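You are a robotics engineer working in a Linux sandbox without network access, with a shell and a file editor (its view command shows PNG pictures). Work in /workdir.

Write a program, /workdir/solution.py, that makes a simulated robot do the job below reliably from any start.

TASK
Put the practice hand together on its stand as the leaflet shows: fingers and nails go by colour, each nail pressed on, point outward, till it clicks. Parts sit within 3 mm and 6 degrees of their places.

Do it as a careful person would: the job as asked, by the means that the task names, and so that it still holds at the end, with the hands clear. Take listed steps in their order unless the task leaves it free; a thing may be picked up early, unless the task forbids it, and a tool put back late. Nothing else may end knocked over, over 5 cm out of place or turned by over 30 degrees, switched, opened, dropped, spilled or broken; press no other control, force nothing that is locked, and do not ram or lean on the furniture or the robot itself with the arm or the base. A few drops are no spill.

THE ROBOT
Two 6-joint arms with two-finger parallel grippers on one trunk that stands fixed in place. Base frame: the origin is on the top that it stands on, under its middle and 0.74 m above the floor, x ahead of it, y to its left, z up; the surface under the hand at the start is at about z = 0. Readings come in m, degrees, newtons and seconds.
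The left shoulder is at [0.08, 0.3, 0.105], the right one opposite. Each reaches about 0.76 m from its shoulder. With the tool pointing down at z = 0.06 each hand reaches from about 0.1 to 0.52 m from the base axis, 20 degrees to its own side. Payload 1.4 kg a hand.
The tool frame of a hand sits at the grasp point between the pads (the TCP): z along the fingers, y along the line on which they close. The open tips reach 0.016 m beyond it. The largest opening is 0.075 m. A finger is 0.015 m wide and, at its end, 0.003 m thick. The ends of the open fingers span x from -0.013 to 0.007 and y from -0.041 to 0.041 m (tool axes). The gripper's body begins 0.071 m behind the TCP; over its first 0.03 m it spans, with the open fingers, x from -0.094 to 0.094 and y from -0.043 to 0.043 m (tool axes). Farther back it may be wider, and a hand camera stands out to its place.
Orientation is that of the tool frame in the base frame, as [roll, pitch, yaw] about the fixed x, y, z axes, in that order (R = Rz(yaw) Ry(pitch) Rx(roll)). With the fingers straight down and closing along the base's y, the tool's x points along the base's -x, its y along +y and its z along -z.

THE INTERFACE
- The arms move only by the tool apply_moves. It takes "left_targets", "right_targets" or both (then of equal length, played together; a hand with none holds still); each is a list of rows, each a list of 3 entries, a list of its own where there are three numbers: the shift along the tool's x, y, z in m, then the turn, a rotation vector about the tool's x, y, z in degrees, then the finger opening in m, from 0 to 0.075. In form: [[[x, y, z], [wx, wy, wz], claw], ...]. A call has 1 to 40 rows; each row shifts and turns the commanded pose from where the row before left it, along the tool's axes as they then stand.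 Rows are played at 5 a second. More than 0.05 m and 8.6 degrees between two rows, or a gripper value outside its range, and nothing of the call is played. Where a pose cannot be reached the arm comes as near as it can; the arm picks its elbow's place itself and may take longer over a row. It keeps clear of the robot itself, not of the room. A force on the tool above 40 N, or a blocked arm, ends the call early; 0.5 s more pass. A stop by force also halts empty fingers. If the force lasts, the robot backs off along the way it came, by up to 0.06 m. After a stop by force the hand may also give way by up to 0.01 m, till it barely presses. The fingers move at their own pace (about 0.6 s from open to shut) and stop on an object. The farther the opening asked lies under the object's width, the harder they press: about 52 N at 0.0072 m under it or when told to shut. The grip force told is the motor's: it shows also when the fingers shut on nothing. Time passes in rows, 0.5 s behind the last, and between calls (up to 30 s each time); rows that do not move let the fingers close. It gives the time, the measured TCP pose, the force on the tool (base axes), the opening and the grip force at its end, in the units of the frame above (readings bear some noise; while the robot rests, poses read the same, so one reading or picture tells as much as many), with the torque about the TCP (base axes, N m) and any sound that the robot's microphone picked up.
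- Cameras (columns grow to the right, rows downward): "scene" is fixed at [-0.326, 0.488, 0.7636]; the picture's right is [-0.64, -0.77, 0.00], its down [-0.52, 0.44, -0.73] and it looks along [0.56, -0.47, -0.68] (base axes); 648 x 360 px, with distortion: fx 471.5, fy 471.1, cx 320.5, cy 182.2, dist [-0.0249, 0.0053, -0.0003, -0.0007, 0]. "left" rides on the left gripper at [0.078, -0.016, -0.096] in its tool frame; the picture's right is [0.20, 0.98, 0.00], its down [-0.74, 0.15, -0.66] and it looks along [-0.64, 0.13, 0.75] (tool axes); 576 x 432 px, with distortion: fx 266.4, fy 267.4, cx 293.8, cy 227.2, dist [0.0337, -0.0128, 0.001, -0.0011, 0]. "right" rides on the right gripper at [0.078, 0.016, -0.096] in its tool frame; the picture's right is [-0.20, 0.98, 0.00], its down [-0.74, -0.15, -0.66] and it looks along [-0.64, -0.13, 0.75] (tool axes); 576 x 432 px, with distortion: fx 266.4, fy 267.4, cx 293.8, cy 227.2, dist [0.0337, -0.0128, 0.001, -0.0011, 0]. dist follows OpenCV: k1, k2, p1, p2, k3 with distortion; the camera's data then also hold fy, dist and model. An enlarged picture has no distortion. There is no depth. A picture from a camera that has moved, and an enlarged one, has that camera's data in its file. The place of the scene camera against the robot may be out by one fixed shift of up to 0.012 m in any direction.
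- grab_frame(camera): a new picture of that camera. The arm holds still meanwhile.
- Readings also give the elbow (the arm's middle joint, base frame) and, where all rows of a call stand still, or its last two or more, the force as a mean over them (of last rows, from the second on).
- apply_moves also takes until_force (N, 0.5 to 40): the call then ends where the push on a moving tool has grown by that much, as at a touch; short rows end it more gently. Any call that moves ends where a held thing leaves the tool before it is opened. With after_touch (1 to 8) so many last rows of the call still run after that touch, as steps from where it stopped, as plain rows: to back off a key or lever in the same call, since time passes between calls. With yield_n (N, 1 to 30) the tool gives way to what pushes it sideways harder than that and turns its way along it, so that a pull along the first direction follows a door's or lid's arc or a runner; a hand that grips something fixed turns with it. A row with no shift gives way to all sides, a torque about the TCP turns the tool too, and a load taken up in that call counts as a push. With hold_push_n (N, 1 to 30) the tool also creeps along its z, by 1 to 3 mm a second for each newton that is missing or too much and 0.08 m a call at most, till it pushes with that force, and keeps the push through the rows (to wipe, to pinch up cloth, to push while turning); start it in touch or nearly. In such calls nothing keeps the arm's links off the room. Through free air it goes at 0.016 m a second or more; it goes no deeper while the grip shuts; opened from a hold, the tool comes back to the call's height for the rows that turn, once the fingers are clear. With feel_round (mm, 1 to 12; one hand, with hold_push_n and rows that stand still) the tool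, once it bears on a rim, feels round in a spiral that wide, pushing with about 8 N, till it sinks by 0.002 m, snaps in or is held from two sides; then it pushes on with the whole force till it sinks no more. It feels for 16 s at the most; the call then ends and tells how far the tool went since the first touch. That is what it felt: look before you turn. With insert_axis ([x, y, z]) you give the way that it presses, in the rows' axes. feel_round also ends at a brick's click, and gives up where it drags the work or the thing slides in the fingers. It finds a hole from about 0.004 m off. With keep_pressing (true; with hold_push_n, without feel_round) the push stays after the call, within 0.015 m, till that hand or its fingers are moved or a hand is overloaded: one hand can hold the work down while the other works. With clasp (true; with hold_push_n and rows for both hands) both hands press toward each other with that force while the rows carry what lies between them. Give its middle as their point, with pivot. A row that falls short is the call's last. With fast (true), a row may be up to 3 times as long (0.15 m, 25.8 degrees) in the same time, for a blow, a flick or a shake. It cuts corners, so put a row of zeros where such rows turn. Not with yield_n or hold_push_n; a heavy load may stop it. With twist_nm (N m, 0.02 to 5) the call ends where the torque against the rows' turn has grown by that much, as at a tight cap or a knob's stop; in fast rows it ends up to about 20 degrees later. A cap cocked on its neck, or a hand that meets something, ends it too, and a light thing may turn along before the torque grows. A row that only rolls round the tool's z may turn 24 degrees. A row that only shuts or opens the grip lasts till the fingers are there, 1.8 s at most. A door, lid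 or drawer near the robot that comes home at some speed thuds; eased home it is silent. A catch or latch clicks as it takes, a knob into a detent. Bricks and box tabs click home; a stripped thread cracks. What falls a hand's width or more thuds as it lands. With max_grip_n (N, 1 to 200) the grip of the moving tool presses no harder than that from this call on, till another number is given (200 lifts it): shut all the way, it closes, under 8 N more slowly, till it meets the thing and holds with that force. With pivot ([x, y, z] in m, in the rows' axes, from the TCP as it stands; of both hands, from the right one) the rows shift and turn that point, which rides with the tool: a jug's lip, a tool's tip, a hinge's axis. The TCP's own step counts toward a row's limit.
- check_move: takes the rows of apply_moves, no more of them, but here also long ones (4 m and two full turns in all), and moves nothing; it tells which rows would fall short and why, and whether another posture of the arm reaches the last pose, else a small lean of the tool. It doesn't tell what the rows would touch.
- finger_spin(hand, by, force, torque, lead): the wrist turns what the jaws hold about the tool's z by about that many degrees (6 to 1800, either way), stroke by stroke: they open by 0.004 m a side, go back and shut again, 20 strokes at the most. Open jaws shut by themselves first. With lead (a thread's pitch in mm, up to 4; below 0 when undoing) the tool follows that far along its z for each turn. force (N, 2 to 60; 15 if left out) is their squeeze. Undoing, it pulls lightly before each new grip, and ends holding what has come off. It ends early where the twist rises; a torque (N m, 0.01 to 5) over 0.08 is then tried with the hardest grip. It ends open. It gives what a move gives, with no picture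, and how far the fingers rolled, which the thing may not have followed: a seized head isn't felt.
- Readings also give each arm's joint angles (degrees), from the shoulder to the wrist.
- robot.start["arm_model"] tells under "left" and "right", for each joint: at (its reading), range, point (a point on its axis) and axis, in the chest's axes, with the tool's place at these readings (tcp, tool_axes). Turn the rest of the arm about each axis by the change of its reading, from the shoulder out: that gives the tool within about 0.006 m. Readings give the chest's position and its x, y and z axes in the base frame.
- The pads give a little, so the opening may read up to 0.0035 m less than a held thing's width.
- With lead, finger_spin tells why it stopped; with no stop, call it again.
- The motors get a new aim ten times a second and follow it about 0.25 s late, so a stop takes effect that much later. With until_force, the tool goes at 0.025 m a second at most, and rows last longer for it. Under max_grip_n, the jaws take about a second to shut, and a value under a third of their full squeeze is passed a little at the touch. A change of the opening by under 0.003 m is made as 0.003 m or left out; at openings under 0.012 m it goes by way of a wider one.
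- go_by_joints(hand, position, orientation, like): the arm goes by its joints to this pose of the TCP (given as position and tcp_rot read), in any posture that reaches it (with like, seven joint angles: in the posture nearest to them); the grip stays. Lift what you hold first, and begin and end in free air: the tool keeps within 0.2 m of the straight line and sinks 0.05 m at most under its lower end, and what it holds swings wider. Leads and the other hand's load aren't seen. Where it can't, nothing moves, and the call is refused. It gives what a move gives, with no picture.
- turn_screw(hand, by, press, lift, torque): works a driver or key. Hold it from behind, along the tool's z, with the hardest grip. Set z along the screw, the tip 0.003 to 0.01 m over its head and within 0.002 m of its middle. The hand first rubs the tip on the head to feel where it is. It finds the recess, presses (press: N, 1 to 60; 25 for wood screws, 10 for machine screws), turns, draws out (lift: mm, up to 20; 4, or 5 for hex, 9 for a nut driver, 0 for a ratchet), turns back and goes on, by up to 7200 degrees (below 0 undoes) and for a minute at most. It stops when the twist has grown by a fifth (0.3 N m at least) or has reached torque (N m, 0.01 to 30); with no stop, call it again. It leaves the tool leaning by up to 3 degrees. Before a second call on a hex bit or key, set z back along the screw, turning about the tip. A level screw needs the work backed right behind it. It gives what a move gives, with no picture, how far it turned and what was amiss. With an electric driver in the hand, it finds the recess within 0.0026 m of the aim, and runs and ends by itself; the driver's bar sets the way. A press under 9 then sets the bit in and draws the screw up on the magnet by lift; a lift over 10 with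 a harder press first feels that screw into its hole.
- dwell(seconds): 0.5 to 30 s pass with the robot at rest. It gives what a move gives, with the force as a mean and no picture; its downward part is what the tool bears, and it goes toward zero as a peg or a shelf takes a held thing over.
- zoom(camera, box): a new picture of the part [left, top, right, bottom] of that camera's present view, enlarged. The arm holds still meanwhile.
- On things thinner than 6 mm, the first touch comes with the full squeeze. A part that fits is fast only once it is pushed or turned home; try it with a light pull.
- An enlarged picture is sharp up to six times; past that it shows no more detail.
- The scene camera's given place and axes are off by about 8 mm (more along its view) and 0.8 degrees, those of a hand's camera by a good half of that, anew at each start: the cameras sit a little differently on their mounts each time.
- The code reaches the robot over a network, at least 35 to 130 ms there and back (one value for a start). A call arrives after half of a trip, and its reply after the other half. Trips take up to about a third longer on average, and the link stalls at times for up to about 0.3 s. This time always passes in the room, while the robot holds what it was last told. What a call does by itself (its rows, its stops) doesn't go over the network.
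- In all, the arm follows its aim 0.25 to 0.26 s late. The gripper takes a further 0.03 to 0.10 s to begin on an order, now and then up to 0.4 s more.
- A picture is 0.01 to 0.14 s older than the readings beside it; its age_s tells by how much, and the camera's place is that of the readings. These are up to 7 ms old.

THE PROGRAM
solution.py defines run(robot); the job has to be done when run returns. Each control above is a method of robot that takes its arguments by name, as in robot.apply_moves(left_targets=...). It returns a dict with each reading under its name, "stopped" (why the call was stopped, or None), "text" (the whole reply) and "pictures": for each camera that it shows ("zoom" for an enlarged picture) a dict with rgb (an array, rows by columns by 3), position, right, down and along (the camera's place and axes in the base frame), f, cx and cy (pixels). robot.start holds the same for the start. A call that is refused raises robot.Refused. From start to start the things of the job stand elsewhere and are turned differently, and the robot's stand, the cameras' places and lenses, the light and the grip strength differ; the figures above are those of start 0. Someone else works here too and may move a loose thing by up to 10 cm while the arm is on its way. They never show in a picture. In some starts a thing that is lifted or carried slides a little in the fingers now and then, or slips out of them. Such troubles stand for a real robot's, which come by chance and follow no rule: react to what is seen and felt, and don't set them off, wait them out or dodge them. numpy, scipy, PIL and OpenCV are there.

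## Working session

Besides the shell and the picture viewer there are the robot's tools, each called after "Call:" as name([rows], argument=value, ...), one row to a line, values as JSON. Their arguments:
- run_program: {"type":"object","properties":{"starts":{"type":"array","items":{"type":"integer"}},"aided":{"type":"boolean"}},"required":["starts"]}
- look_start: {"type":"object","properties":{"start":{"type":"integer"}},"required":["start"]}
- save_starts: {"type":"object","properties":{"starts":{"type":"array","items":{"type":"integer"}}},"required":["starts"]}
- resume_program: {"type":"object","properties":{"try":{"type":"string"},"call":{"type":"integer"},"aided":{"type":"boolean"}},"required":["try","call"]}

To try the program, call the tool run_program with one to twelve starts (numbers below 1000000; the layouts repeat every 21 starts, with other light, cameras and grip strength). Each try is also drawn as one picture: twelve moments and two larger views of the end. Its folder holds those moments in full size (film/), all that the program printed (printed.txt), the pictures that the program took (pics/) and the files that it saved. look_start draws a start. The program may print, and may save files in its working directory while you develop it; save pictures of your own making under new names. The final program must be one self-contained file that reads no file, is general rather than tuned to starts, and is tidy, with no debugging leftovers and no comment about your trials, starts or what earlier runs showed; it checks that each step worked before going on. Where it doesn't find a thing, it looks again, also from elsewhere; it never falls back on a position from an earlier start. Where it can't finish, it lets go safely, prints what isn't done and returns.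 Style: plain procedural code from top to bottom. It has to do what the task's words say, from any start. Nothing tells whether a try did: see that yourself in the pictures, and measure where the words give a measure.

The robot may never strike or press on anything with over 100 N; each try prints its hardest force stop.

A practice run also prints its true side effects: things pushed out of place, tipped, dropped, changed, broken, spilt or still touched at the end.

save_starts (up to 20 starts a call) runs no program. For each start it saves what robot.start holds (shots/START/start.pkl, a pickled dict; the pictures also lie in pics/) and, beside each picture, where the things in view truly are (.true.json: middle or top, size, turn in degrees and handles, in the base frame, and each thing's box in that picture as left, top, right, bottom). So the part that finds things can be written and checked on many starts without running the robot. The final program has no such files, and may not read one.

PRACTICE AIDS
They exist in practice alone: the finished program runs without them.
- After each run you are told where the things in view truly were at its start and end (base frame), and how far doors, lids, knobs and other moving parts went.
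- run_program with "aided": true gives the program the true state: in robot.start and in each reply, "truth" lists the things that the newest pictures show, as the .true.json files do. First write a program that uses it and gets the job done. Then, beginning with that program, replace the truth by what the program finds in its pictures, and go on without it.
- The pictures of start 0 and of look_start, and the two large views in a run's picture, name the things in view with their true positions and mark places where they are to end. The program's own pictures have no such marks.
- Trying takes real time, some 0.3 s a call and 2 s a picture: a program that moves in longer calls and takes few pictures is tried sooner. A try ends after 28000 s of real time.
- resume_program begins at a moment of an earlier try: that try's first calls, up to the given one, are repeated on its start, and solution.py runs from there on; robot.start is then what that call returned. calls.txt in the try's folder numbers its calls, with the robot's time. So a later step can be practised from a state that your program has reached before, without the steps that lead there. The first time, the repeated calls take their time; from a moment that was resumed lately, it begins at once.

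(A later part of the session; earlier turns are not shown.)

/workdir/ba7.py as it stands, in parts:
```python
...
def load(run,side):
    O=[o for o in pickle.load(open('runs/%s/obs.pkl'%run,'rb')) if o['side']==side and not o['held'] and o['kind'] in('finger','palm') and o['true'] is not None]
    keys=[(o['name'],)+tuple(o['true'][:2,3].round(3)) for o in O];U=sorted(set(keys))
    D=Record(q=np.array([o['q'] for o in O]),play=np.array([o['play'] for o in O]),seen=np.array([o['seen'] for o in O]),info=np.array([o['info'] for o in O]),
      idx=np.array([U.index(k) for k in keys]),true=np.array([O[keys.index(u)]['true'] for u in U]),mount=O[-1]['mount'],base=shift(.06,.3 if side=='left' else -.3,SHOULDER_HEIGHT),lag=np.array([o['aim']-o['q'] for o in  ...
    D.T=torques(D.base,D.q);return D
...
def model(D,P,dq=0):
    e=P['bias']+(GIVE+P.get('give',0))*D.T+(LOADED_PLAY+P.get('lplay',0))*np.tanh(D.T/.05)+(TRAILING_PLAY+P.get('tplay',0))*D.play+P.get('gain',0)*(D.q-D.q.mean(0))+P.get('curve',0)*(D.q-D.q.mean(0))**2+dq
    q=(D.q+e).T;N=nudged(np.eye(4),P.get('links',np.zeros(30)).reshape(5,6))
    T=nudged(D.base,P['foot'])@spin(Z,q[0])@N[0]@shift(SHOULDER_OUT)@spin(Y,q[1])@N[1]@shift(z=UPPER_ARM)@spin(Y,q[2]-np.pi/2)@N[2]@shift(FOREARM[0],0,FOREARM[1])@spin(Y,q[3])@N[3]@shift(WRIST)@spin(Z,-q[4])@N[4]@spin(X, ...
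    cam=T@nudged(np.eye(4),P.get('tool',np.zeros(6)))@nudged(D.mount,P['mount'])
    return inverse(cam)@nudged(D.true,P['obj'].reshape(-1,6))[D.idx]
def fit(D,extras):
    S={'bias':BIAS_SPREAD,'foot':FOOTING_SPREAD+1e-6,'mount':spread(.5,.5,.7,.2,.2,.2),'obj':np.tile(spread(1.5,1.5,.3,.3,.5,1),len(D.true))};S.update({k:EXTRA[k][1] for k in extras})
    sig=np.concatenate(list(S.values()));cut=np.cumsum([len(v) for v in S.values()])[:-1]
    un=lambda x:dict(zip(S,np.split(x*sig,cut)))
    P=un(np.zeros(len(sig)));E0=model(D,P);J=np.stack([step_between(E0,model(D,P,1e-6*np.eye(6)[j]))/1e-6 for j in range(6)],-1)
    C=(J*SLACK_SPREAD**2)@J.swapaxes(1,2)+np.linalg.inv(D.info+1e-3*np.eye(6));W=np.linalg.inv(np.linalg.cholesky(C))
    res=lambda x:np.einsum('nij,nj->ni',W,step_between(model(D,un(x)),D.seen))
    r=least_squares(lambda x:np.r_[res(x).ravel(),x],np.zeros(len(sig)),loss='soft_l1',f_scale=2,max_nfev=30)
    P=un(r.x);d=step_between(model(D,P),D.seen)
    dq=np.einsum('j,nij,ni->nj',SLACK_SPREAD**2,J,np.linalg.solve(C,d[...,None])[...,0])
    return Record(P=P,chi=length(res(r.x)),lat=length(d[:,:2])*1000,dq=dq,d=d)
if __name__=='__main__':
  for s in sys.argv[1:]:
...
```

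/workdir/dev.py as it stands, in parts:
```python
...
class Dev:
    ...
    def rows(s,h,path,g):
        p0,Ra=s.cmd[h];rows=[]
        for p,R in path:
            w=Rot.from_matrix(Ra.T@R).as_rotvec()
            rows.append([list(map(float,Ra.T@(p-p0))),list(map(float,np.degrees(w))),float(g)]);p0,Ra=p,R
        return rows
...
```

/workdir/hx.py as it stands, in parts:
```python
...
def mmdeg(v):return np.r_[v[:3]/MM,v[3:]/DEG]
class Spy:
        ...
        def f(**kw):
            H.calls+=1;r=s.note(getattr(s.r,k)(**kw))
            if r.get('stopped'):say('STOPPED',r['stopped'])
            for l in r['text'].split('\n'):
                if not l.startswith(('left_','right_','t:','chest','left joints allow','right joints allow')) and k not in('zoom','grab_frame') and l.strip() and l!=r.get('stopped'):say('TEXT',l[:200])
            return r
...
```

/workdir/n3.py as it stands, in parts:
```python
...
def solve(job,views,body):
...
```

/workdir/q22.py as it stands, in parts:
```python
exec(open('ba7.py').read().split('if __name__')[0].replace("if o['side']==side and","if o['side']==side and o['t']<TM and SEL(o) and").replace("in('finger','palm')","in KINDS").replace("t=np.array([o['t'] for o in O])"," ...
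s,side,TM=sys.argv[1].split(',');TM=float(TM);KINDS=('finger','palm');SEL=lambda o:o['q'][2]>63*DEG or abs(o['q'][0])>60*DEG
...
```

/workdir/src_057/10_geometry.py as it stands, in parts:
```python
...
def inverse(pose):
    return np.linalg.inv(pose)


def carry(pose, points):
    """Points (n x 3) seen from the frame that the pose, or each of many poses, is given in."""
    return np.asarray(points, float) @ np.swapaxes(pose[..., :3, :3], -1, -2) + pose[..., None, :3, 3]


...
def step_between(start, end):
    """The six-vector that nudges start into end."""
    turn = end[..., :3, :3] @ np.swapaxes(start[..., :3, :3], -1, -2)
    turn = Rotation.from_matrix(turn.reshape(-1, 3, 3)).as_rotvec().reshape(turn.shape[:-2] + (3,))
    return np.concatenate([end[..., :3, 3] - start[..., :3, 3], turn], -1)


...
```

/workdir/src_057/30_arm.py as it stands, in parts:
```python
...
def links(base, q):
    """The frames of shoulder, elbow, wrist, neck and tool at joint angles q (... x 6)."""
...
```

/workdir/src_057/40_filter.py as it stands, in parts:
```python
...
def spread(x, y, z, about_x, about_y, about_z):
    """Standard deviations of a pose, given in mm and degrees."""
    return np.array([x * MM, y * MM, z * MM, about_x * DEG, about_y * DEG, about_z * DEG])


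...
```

Call:
run_program(starts=[1036,1043,1048], aided=true)

```text
start 1036: the program ran to its end; ended at 364 s after 225 calls; force stops 0; side effects: none; picture: runs/059_start1036/film.png
truly, at the start (base frame, m): hand stand middle [0.48, -0.054, 0.015], turned -1.0 degrees; practice palm middle [0.72, -0.03, 0.011], turned -162.0 degrees; red ball thumb middle [0.04, 0.078, 0.008], turned 95.0 degrees; yellow ball finger middle [0.289, 0.07, 0.008], turned 0.0 degrees; green ball finger middle [0.142, 0.179, 0.008], turned -53.0 degrees; blue ball finger middle [0.369, 0.141, 0.008], turned 115.0 degrees; purple ball finger middle [0.21, 0.059, 0.008], turned 169.0 degrees; red almond nail middle [0.293, 0.142, 0.006], turned -117.0 degrees; yellow almond nail middle [0.156, 0.01, 0.006], turned 57.0 degrees; green almond nail middle [0.339, 0.041, 0.006], turned -22.0 degrees; blue almond nail middle [0.238, -0.005, 0.006], turned 26.0 degrees; purple almond nail middle [0.174, -0.036, 0.005], turned -72.0 degrees; leaflet middle [0.59, -0.332, 0.133], turned 172.0 degrees; tip holder middle [0.217, -0.074, 0.01], turned -7.0 degrees
truly, at the end (base frame, m): hand stand middle [0.48, -0.054, 0.015], turned -1.0 degrees; practice palm middle [0.72, -0.03, 0.011], turned -162.0 degrees; red ball thumb middle [0.04, 0.078, 0.008], turned 95.0 degrees; yellow ball finger middle [0.289, 0.07, 0.008], turned 0.0 degrees; green ball finger middle [0.142, 0.179, 0.008], turned -53.0 degrees; blue ball finger middle [0.369, 0.141, 0.008], turned 115.0 degrees; purple ball finger middle [0.21, 0.059, 0.008], turned 169.0 degrees; red almond nail middle [0.293, 0.142, 0.006], turned -117.0 degrees; yellow almond nail middle [0.156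, 0.01, 0.006], turned 57.0 degrees; green almond nail middle [0.339, 0.041, 0.006], turned -22.0 degrees; blue almond nail middle [0.238, -0.005, 0.006], turned 26.0 degrees; purple almond nail middle [0.174, -0.036, 0.005], turned -72.0 degrees; tip holder middle [0.217, -0.074, 0.01], turned -7.0 degrees

start 1043: the program ran to its end; ended at 319 s after 171 calls; force stops 0; side effects: none; picture: runs/059_start1043/film.png
truly, at the start (base frame, m): hand stand middle [0.493, -0.023, 0.015], turned 0.0 degrees; practice palm middle [0.749, 0.09, 0.011], turned -125.0 degrees; red ball thumb middle [0.299, 0.193, 0.008], turned -104.0 degrees; yellow ball finger middle [0.285, 0.077, 0.008], turned -11.0 degrees; green ball finger middle [0.098, 0.055, 0.008], turned -92.0 degrees; blue ball finger middle [0.465, 0.18, 0.008], turned 4.0 degrees; purple ball finger middle [0.353, 0.062, 0.008], turned 174.0 degrees; red almond nail middle [0.344, -0.116, 0.006], turned 39.0 degrees; yellow almond nail middle [0.228, -0.128, 0.006], turned 136.0 degrees; green almond nail middle [0.373, -0.039, 0.006], turned 23.0 degrees; blue almond nail middle [0.234, 0.049, 0.006], turned -94.0 degrees; purple almond nail middle [0.168, -0.139, 0.006], turned -123.0 degrees; leaflet middle [0.536, -0.321, 0.133], turned -170.0 degrees; tip holder middle [0.245, -0.047, 0.01], turned 0.0 degrees
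truly, at the end (base frame, m): hand stand middle [0.493, -0.023, 0.015], turned 0.0 degrees; red ball thumb middle [0.299, 0.193, 0.008], turned -104.0 degrees; yellow ball finger middle [0.285, 0.077, 0.008], turned -11.0 degrees; green ball finger middle [0.098, 0.055, 0.008], turned -92.0 degrees; blue ball finger middle [0.465, 0.18, 0.008], turned 4.0 degrees; purple ball finger middle [0.353, 0.062, 0.008], turned 174.0 degrees; red almond nail middle [0.344, -0.116, 0.006], turned 39.0 degrees; yellow almond nail middle [0.228, -0.128, 0.006], turned 136.0 degrees; green almond nail middle [0.373, -0.039, 0.006], turned 23.0 degrees; blue almond nail middle [0.234, 0.049, 0.006], turned -94.0 degrees; purple almond nail middle [0.168, -0.139, 0.006], turned -123.0 degrees; tip holder middle [0.245, -0.047, 0.01], turned 0.0 degrees; leaflet middle [0.536, -0.321, 0.133], turned -170.0 degrees

start 1048: the program ran to its end; ended at 250 s after 147 calls; force stops 0; side effects: none; picture: runs/059_start1048/film.png
truly, at the start (base frame, m): hand stand middle [0.288, 0.171, 0.015], turned 88.0 degrees; practice palm middle [0.299, 0.395, 0.011], turned 114.0 degrees; red ball thumb middle [0.144, -0.15, 0.008], turned -74.0 degrees; yellow ball finger middle [0.303, -0.005, 0.008], turned -71.0 degrees; green ball finger middle [0.264, -0.318, 0.008], turned 0.0 degrees; blue ball finger middle [0.172, -0.007, 0.008], turned 72.0 degrees; purple ball finger middle [0.237, -0.184, 0.008], turned 124.0 degrees; red almond nail middle [0.266, -0.104, 0.006], turned 94.0 degrees; yellow almond nail middle [0.358, -0.319, 0.006], turned 8.0 degrees; green almond nail middle [0.343, -0.063, 0.02], turned 90.0 degrees; blue almond nail middle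 [0.418, -0.084, 0.006], turned -7.0 degrees; purple almond nail middle [0.245, -0.238, 0.006], turned 53.0 degrees; tip holder middle [0.347, -0.155, 0.01], turned 90.0 degrees; leaflet middle [0.598, 0.039, 0.133], turned -77.0 degrees; tall glass middle [0.69, -0.449, 0.075], turned -90.0 degrees
truly, at the end (base frame, m): hand stand middle [0.288, 0.171, 0.015], turned 88.0 degrees; practice palm middle [0.299, 0.395, 0.011], turned 114.0 degrees; red ball thumb middle [0.144, -0.15, 0.008], turned -74.0 degrees; yellow ball finger middle [0.303, -0.005, 0.008], turned -71.0 degrees; green ball finger middle [0.264, -0.318, 0.008], turned 0.0 degrees; blue ball finger middle [0.172, -0.007, 0.008], turned 72.0 degrees; purple ball finger middle [0.237, -0.184, 0.008], turned 124.0 degrees; red almond nail middle [0.266, -0.104, 0.006], turned 94.0 degrees; yellow almond nail middle [0.358, -0.319, 0.006], turned 8.0 degrees; green almond nail middle [0.343, -0.063, 0.02], turned 90.0 degrees; blue almond nail middle [0.418, -0.084, 0.006], turned -7.0 degrees; purple almond nail middle [0.245, -0.238, 0.006], turned 53.0 degrees; tip holder middle [0.347, -0.155, 0.01], turned 90.0 degrees
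```

```bash
cd /workdir && grep -a "ARM\|EXC\|SETB" runs/059_*/log.txt; cat > q24.py <<'EOF'
exec(open('ba7.py').read().split('if __name__')[0].replace("if o['side']==side and","if o['side']==side and SEL(o) and").replace("t=np.array([o['t'] for o in O])","t=np.array([o['t'] for o in O]),O=O").replace("spread(1.5,1.5,.3,.3,.5,1)","spread(.7,.7,.3,.3,.5,.7)"))
s,side=sys.argv[1].split(',');SEL=lambda o:o['q'][2]>63*DEG or abs(o['q'][0])>75*DEG and o['q'][2]>45*DEG
D=load('059_start'+s,side);f=fit(D,[]);P=dict(f.P);pr(len(D.q),np.sqrt(np.mean(f.chi**2)),P['bias']/DEG,mmdeg(P['foot']),mmdeg(P['mount']))
SEL=lambda o:'told' in o;D=load('059_start'+s,side);P['obj']=np.zeros(6*len(D.true));E=model(D,P);rows=[]
for k,o in enumerate(D.O):
    cam=o['true']@inverse(E[k]);key=(0,.03,0) if o['kind']=='finger' else (0,0,0)
    e=(carry(cam@o['seen'],[key])-carry(o['true'],[key]))[0]*1000
    q=o['q']+P['bias'];T=links(D.base,q)[-1];J=step_between(T,links(D.base,q+1e-6*np.eye(6))[-1]).T/1e-6
    dq=np.linalg.solve(J,np.r_[P['foot'][:3],0,0,0])/DEG
    rows.append((np.abs(dq).max(),o['name'][:3],(o['q']/DEG).round(0).astype(int),e,step_between(o['true'],cam@o['seen'])[3:]/DEG,(T[:3,3]*1000).astype(int)))
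for r in sorted(rows,key=lambda r:r[0]):pr('%.1f'%r[0],*r[1:])
EOF
python3 q24.py 1036,right | sed 's/  */ /g; s/\[ /[/g'
```

```text
runs/059_start1036/log.txt:[130] ARM right [23.4  4.3 -8.2]
runs/059_start1043/log.txt:[137] ARM left [-12.9  -1.6   1.9]
runs/059_start1048/log.txt:[126] ARM right [19.  -0.1 -5.1]
41 1.7146349431020251 [0.2 -0.1 0.6 4.4 2.2 -0.5] [20.3 5.1 -4.4 -0. -1.1 0. ] [-0.1 -0. 0.6 0.1 -0.1 0. ]
2.6 gre [77 21 75 50 -17 30] [-0.4 -1.3 2.6] [0.1 2. 0.2] [100 145 163]
2.7 gre [70 16 90 46 -9 5] [0.6 -0.4 0.6] [0.4 0.9 0.2] [174 81 110]
2.9 pur [65 17 90 56 7 50] [-1.1 -0.4 1.3] [-1.4 1. -0.4] [213 41 97]
3.1 pur [76 33 54 81 6 -16] [-1.6 -0.7 2.6] [-2.1 3.6 0. ] [185 77 154]
3.1 blu [70 30 77 54 13 -99] [-0.6 -0.7 -0.3] [2. 2.7 0.1] [296 107 106]
3.1 red [77 29 61 78 -20 34] [0.5 0.7 0.8] [4.1 2.2 -0. ] [71 92 169]
3.1 yel [61 14 90 52 2 -63] [0.9 -5.8 6.4] [-2. 1.3 0.3] [293 20 128]
3.6 yel [64 22 75 63 -8 -8] [-1.1 -1.7 2.3] [-1.1 1.9 -0.8] [220 51 133]
3.6 pur [72 31 66 77 -4 1] [-1.9 -1.9 4.2] [-3.2 1.7 -0.6] [168 49 116]
3.8 red [76 31 67 72 -34 16] [0.1 0.4 -0.4] [2.8 0.7 -0.3] [58 94 141]
4.0 blu [58 23 90 35 -8 -107] [-0.2 -0.3 -0.2] [0.1 0.4 -0.2] [339 106 90]
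4.0 red [63 24 89 67 -30 35] [-0.1 0. -0.4] [0.8 1. 0.1] [115 34 97]
4.3 red [67 29 76 74 -29 18] [-1.1 -0.9 -0.4] [0.3 1.3 0.2] [114 50 117]
4.3 gre [72 36 59 68 -10 59] [0.4 0.7 -0.1] [1.4 1.7 -0.4] [142 148 123]
4.6 pur [75 45 47 82 14 -32] [-0.7 -0.4 1.2] [-2.1 0.2 0.5] [233 88 110]
5.0 pur [61 30 60 74 -7 81] [-1. 2. 5.5] [3.4 -0.3 1.4] [214 108 154]
5.3 pur [49 26 75 69 -15 -7] [-0.3 -0.9 1.5] [-1. 0.3 0.5] [274 -5 113]
5.4 pur [68 38 57 80 -16 -56] [0.1 -0.2 1.1] [-1.4 0.4 0.6] [209 81 104]
5.6 gre [71 38 58 67 -35 -56] [-0.7 1.7 -0.1] [0.5 1. 0.1] [154 151 112]
5.8 gre [72 42 48 69 -13 -28] [-0.5 1.3 -1.2] [1.2 -0.6 -1.6] [198 149 118]
5.9 gre [62 35 67 59 -37 58] [-0.2 1.7 -2. ] [3.5 1.1 -0.6] [158 153 140]
5.9 blu [62 42 57 48 16 -32] [0.3 1.2 -0. ] [1.1 0.1 -0.6] [368 123 98]
6.0 blu [53 33 67 58 -17 -73] [0.3 1.1 -1.6] [1.4 -0.8 -1.9] [341 84 102]
6.0 red [70 42 56 83 -32 -41] [-1.1 -0.1 -0.3] [-0.3 1.1 0. ] [140 87 94]
6.1 red [73 48 51 83 -21 60] [0.5 -0.8 0.3] [-2.2 0.1 -0.2] [98 125 86]
6.1 pur [72 48 44 84 9 -5] [-1.4 -0.8 5.2] [-5.5 2.8 -0.3] [220 87 93]
6.2 pal [29 33 93 -1 12 -109] [-0.5 0.2 -0.6] [-0.1 -0.1 -0.3] [603 -87 91]
6.3 blu [55 38 60 54 6 -9] [0.8 1.5 -1.7] [1.6 0.2 -0.8] [361 80 101]
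6.9 gre [65 41 51 74 -24 -17] [-0.2 2. -1.2] [0.2 -0.3 -0.7] [196 117 115]
7.0 yel [52 38 58 76 0 56] [-0.4 0. 0.5] [-0.2 1.9 -0.3] [297 51 106]
7.0 gre [73 42 39 78 -16 -40] [-0.3 1.6 -0.8] [1.5 0.1 -1.1] [185 148 154]
7.1 red [71 49 53 82 -41 3] [-0.9 -0.3 -0.5] [0.3 1.1 -0.2] [86 111 89]
7.3 gre [70 40 42 80 -27 -24] [-0.3 1.9 -1.5] [0.9 0.2 -0.8] [161 129 158]
7.6 yel [61 44 49 73 -7 1] [-0.7 -0.3 1.4] [-1.1 3.7 -0.5] [259 98 92]
7.6 yel [47 39 66 73 -42 -41] [-0. -3.5 3.2] [-1.2 -0. 0.1] [263 46 86]
7.8 pal [8 41 75 11 -27 108] [0.1 0.5 -0.2] [-0.2 -0.6 -0.2] [639 -110 119]
8.1 yel [65 47 43 80 0 -54] [1.4 0.1 1.1] [-1.4 -0. -0. ] [287 95 97]
8.1 gre [73 44 36 81 -21 -58] [0. 2. -0.1] [0.8 0.3 -0.6] [178 155 156]
8.6 gre [71 42 37 81 -28 -24] [1.7 2.3 -0.4] [1.1 0.4 -0.7] [152 141 168]
8.7 pal [9 42 67 33 -11 86] [0.6 0.3 1.7] [0.2 0.2 -0.4] [611 -136 84]
8.7 yel [40 39 60 82 -41 -50] [2.2 -4.3 4. ] [-1.3 0.8 0.3] [300 9 105]
8.8 blu [48 41 55 60 -32 -4] [3.5 -0.9 1.4] [-0.2 0.8 -0.1] [322 105 118]
9.0 yel [42 38 53 78 -19 35] [2.9 0.3 1.6] [-0.2 2.2 -0.1] [319 34 136]
9.5 pur [62 46 42 82 -22 -75] [3.2 -0.8 1.6] [-0.3 0.4 -0.3] [258 118 108]
9.5 pal [24 42 58 43 19 109] [5.2 -2.2 0.8] [-0.2 -1.3 -0.4] [604 -74 115]
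9.8 pur [62 48 42 82 -20 -5] [4.2 -1.4 3.8] [-1.7 1.6 0.3] [217 103 102]
9.9 gre [62 50 47 79 -41 48] [6. 2.4 -1.5] [3.5 0.8 -1. ] [153 150 116]
10.1 yel [54 47 46 77 -16 -5] [6.2 0.7 0.8] [0.6 3.5 -0.1] [284 79 91]
10.3 yel [62 51 40 82 -11 -56] [8.2 -2.7 5.8] [-3.5 -0.4 0.3] [276 99 81]
10.4 pur [56 46 44 82 -27 17] [5.9 -0.5 3.3] [-3.6 -1.3 -0.2] [225 100 122]
10.5 pal [26 49 58 28 -5 -105] [6.8 -3. 3.7] [-0.3 -0.5 -0.7] [646 -48 89]
10.7 blu [48 46 46 69 -14 38] [8. -0.9 3.7] [-0.1 0.9 -0.7] [332 98 103]
10.9 yel [67 54 35 82 8 -44] [8.6 -1.2 3.6] [-2.7 -5.5 -0.1] [296 101 90]
11.1 pal [20 48 54 30 18 98] [8.6 -4.3 2.9] [-0.1 -1.2 -0.6] [663 -91 110]
11.8 yel [58 51 40 81 -13 -55] [10.9 -0.3 3.1] [-1. -1.1 -0.2] [309 86 79]
12.0 blu [39 46 47 66 -38 -10] [12.3 0.5 1. ] [1.5 -0.1 -1.3] [371 69 111]
12.8 blu [60 52 36 76 -15 -51] [13.4 0.3 1.1] [1.4 -0. -1.2] [300 127 83]
13.3 gre [72 55 30 80 -18 -1] [11.1 3.7 -0.3] [0.3 -0.6 -0.9] [163 165 98]
13.5 pal [35 54 44 44 24 -92] [12.4 -4.8 4.8] [0.1 -0.7 -1. ] [612 -44 114]
13.6 pal [16 50 46 41 -3 102] [12.5 -5.4 5. ] [0.2 -1.2 -0.8] [650 -84 118]
14.3 blu [38 51 44 62 -53 -13] [15.6 -1.8 2.9] [0.1 0.7 -0.2] [373 99 114]
15.2 pal [6 54 43 37 -19 84] [15.1 -6.8 5.4] [0.1 -1.3 -1.1] [671 -141 115]
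18.4 pal [17 53 37 54 6 67] [17. -6.8 9. ] [-0.1 -1.2 -1.4] [616 -112 99]
18.4 yel [43 56 35 82 -28 54] [16.9 -1.3 4.9] [3.7 0.3 -1.1] [327 97 100]
18.7 blu [32 54 36 73 -36 60] [20.8 -2. 3.5] [1.5 0.8 -1. ] [414 68 129]
18.8 blu [34 53 35 71 -28 89] [19.4 -1.3 3. ] [3.9 2.1 -1. ] [433 91 136]
18.9 pal [32 56 35 57 12 -99] [17.5 -7. 7. ] [0.2 -0.9 -1.4] [607 -57 112]
20.0 blu [48 51 30 80 -17 52] [19. -2.2 7.7] [-0.3 1.7 -1.4] [329 112 140]
22.1 pal [23 57 33 58 1 -82] [19.2 -8.6 8.2] [0.1 -0.8 -1.5] [621 -117 93]
26.4 pal [26 61 30 52 5 -77] [20.9 -9.6 8. ] [0. -0.9 -1.6] [635 -81 82]
```

```bash
cd /workdir && ls && wc -l src/*.py && cat src/30_arm.py
```

```text
__pycache__
ba1.py
ba2.py
ba3.py
ba4.py
ba5.py
ba6.py
ba7.py
build.py
cal1.py
cal2.py
col1.py
core.py
dev.py
e.py
e1.py
e2.py
ed.py
ex.py
f1.py
f2.py
g1.py
g2.py
hl1.py
hx.py
k1.py
k2.py
k3.py
k4.py
k5.py
k6.py
kin.py
lab.py
lf1.py
lf2.py
lf3.py
lf4.py
lg.sh
ls2.py
ls_truth.py
m_fing.py
m_nail.py
m_nail2.py
m_palm.py
m_palm2.py
m_stand.py
mock.py
mont.py
n1.py
n2.py
n3.py
n4.py
n5.py
n6.py
n7.py
o1.py
o10.py
o11.py
o12.py
o2.py
o3.py
o4.py
o5.py
o6.py
o7.py
o8.py
o9.py
off.py
p1.py
p2.py
p3.py
p4.py
p5.py
p6.py
p7.py
p8.py
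p9.py
pics
pr1.py
pre.sh
q1.py
q10.py
q11.py
q12.py
q13.py
q14.py
q15.py
q16.py
q17.py
q18.py
q19.py
q2.py
q20.py
q21.py
q22.py
q23.py
q24.py
q3.py
q4.py
q5.py
q6.py
q7.py
q8.py
q9.py
r2.py
r_fing.py
refine.py
release.py
release_1.py
release_2.py
release_3.py
rp1.py
runs
shots
sl.sh
sol_chain.py
sol_dev.py
sol_far.py
sol_keep.py
sol_nails.py
sol_palm.py
sol_roll.py
solution.py
src
src_033
src_037
src_040
src_041
src_042
src_049
src_052
src_057
src_old1
src_old2
src_old3
st.sh
start0
sv1.py
t1.py
t10.py
t11.py
t2.py
t3.py
t4.py
t5.py
t6.py
t7.py
t8.py
t9.py
v
   137 src/10_geometry.py
   222 src/20_shapes.py
   100 src/30_arm.py
   125 src/40_filter.py
   278 src/50_seeing.py
   219 src/60_moving.py
   199 src/70_room.py
   131 src/74_spotting.py
   355 src/75_finding.py
   145 src/80_planning.py
   317 src/85_handling.py
   206 src/86_helping.py
    55 src/90_job.py
   187 src/95_run.py
  2676 total

# ---------------------------------------------------------------- arm model

UPPER_ARM = 0.264
FOREARM = (0.245, 0.06)
WRIST = 0.074
SHOULDER_OUT = 0.02
SHOULDER_HEIGHT = 0.105
FLANGE = spin(Y, np.pi / 2) @ shift(0.044, 0, 0.1663)
JOINT_LOW = np.array([-140, -22, 29, -84, -82, -114]) * DEG
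JOINT_HIGH = np.array([140, 105, 142, 84, 82, 114]) * DEG
JOINT_RESERVE = 3 * DEG
LOOKOUT = np.array([0, -10, 70, 80, 0, 0]) * DEG
PERCH = np.array([0, -10, 48, 80, 0, 0]) * DEG
DOWN = spin(Y, np.pi)
LINK_RADIUS = 0.05
STIFFNESS = np.array([80, 80, 80, 10, 10, 10])
MASSES = (1.47, 0.98, 0.47, 0.40, 0.5)
# By joint: its give per N m of load, the play that the load takes up, the play that it trails by,
# how far its aim usually leads it, the band round that in which friction holds it, and the spread
# of its fixed and of its passing error.
GIVE = np.array([0, 0.05, 0, 0.37, 0.38, 0]) * DEG
LOADED_PLAY = np.array([0, 0, 0, 0.1, 0.12, 0]) * DEG
TRAILING_PLAY = np.array([0.17, 0.03, 0.02, 0.02, 0.05, 0.03]) * DEG
USUAL_LEAD = np.array([0, -0.1, -0.3, 0.2, 0, 0]) * DEG
FRICTION_BAND = np.array([0.2, 0.55, 0.35, 0.3, 0.37, 0.29]) * DEG
BIAS_SPREAD = np.array([0.7, 0.8, 0.9, 2.5, 1.8, 2.5]) * DEG
SLACK_SPREAD = np.array([0.06, 0.04, 0.05, 0.1, 0.1, 0.2]) * DEG
USUAL_FOOTING = np.array([0, 0, -1.2 * MM, 0, -0.74 * DEG, 0])
FOOTING_SPREAD = np.array([15 * MM, 2.5 * MM, 3 * MM, 0.4 * DEG, 0.4 * DEG, 0])


def links(base, q):
    """The frames of shoulder, elbow, wrist, neck and tool at joint angles q (... x 6)."""
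    q = np.moveaxis(np.asarray(q), -1, 0)
    shoulder = base @ spin(Z, q[0]) @ shift(SHOULDER_OUT) @ spin(Y, q[1])
    elbow = shoulder @ shift(z=UPPER_ARM) @ spin(Y, q[2] - np.pi / 2)
    wrist = elbow @ shift(FOREARM[0], 0, FOREARM[1]) @ spin(Y, q[3])
    neck = wrist @ shift(WRIST) @ spin(Z, -q[4])
    return shoulder, elbow, wrist, neck, neck @ spin(X, q[5]) @ FLANGE


def joints_for(base, tool):
    """Joint angles that put the tool at a pose, or at each of many; NaN where it is too far."""
    neck = inverse(base) @ tool @ inverse(FLANGE)
    out = neck[..., :3, 3]
    swing = np.arctan2(out[..., Y], out[..., X])
    axes = spin(Z, -swing) @ neck
    pitch = np.arctan2(-axes[..., 2, 0], axes[..., 0, 0])
    pitch = np.where(pitch < -np.pi / 2, pitch + 2 * np.pi, pitch)
    radius = length(out[..., :2]) - SHOULDER_OUT - WRIST * np.cos(pitch)
    height = out[..., Z] + WRIST * np.sin(pitch)
    forearm = np.hypot(*FOREARM)
    cosine = (radius ** 2 + height ** 2 - UPPER_ARM ** 2 - forearm ** 2) / (2 * UPPER_ARM * forearm)
    bend = np.where(np.abs(cosine) < 1, np.arccos(np.clip(cosine, -1, 1)), np.nan)
    lean = np.arctan2(radius, height) - np.arctan2(forearm * np.sin(bend), UPPER_ARM + forearm * np.cos(bend))
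    elbow = bend + np.arctan2(FOREARM[1], FOREARM[0])
    return np.stack([swing, lean, elbow, pitch + np.pi / 2 - lean - elbow,
                     np.arcsin(np.clip(-axes[..., 1, 0], -1, 1)),
                     np.arctan2(-axes[..., 1, 2], axes[..., 1, 1])], -1)


def joint_room(q):
    """How far the tightest joint is from its limit; below zero beyond it."""
    return np.nan_to_num(np.minimum(q - JOINT_LOW, JOINT_HIGH - q).min(-1), nan=-1.0)


def droop(base, q):
    """How far each joint gives under the arm's own weight."""
    shoulder, elbow, wrist, neck, tool = links(base, q)
    places = [pose[..., :3, 3] for pose in (shoulder, elbow, wrist, neck)]
    middles = [(places[0] + places[1]) / 2, (places[1] + places[2]) / 2, 0.2 * places[2] + 0.8 * places[3],
               places[3] + 0.01 * tool[..., :3, Z], places[3] + 0.08 * tool[..., :3, Z]]
    axes = [shoulder[..., :3, Y]] * 3 + [-neck[..., :3, Z]]
    torques = np.zeros(np.shape(q))
    for joint, (place, axis) in enumerate(zip(places, axes)):
        lever = sum(mass * (middle - place) for mass, middle in zip(MASSES[joint:], middles[joint:]))
        torques[..., joint + 1] = (np.cross(lever, (0, 0, -9.81)) * axis).sum(-1)
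    return GIVE * torques + LOADED_PLAY * np.tanh(torques / 0.05)


def joint_errors(arm, q, errors):
    """True minus read joint angles. An arm's errors are six biases, six slacks and a nudge of its base."""
    return errors[..., :6] + errors[..., 6:12] + droop(arm.base, q) + TRAILING_PLAY * arm.play


def true_links(arm, q, errors=None):
    """Where an arm's links truly are when its joints read q."""
    errors = arm.errors if errors is None else errors
    return links(nudged(arm.base, errors[..., 12:]), q + joint_errors(arm, q, errors))


def tool_pose(arm, errors=None):
    return true_links(arm, arm.q, errors)[-1]


def readings_for(arm, tool):
    """What the joints have to read for the tool truly to be at a pose."""
    q = joints_for(nudged(arm.base, arm.errors[12:]), tool)
    return q - joint_errors(arm, q, arm.errors)
```

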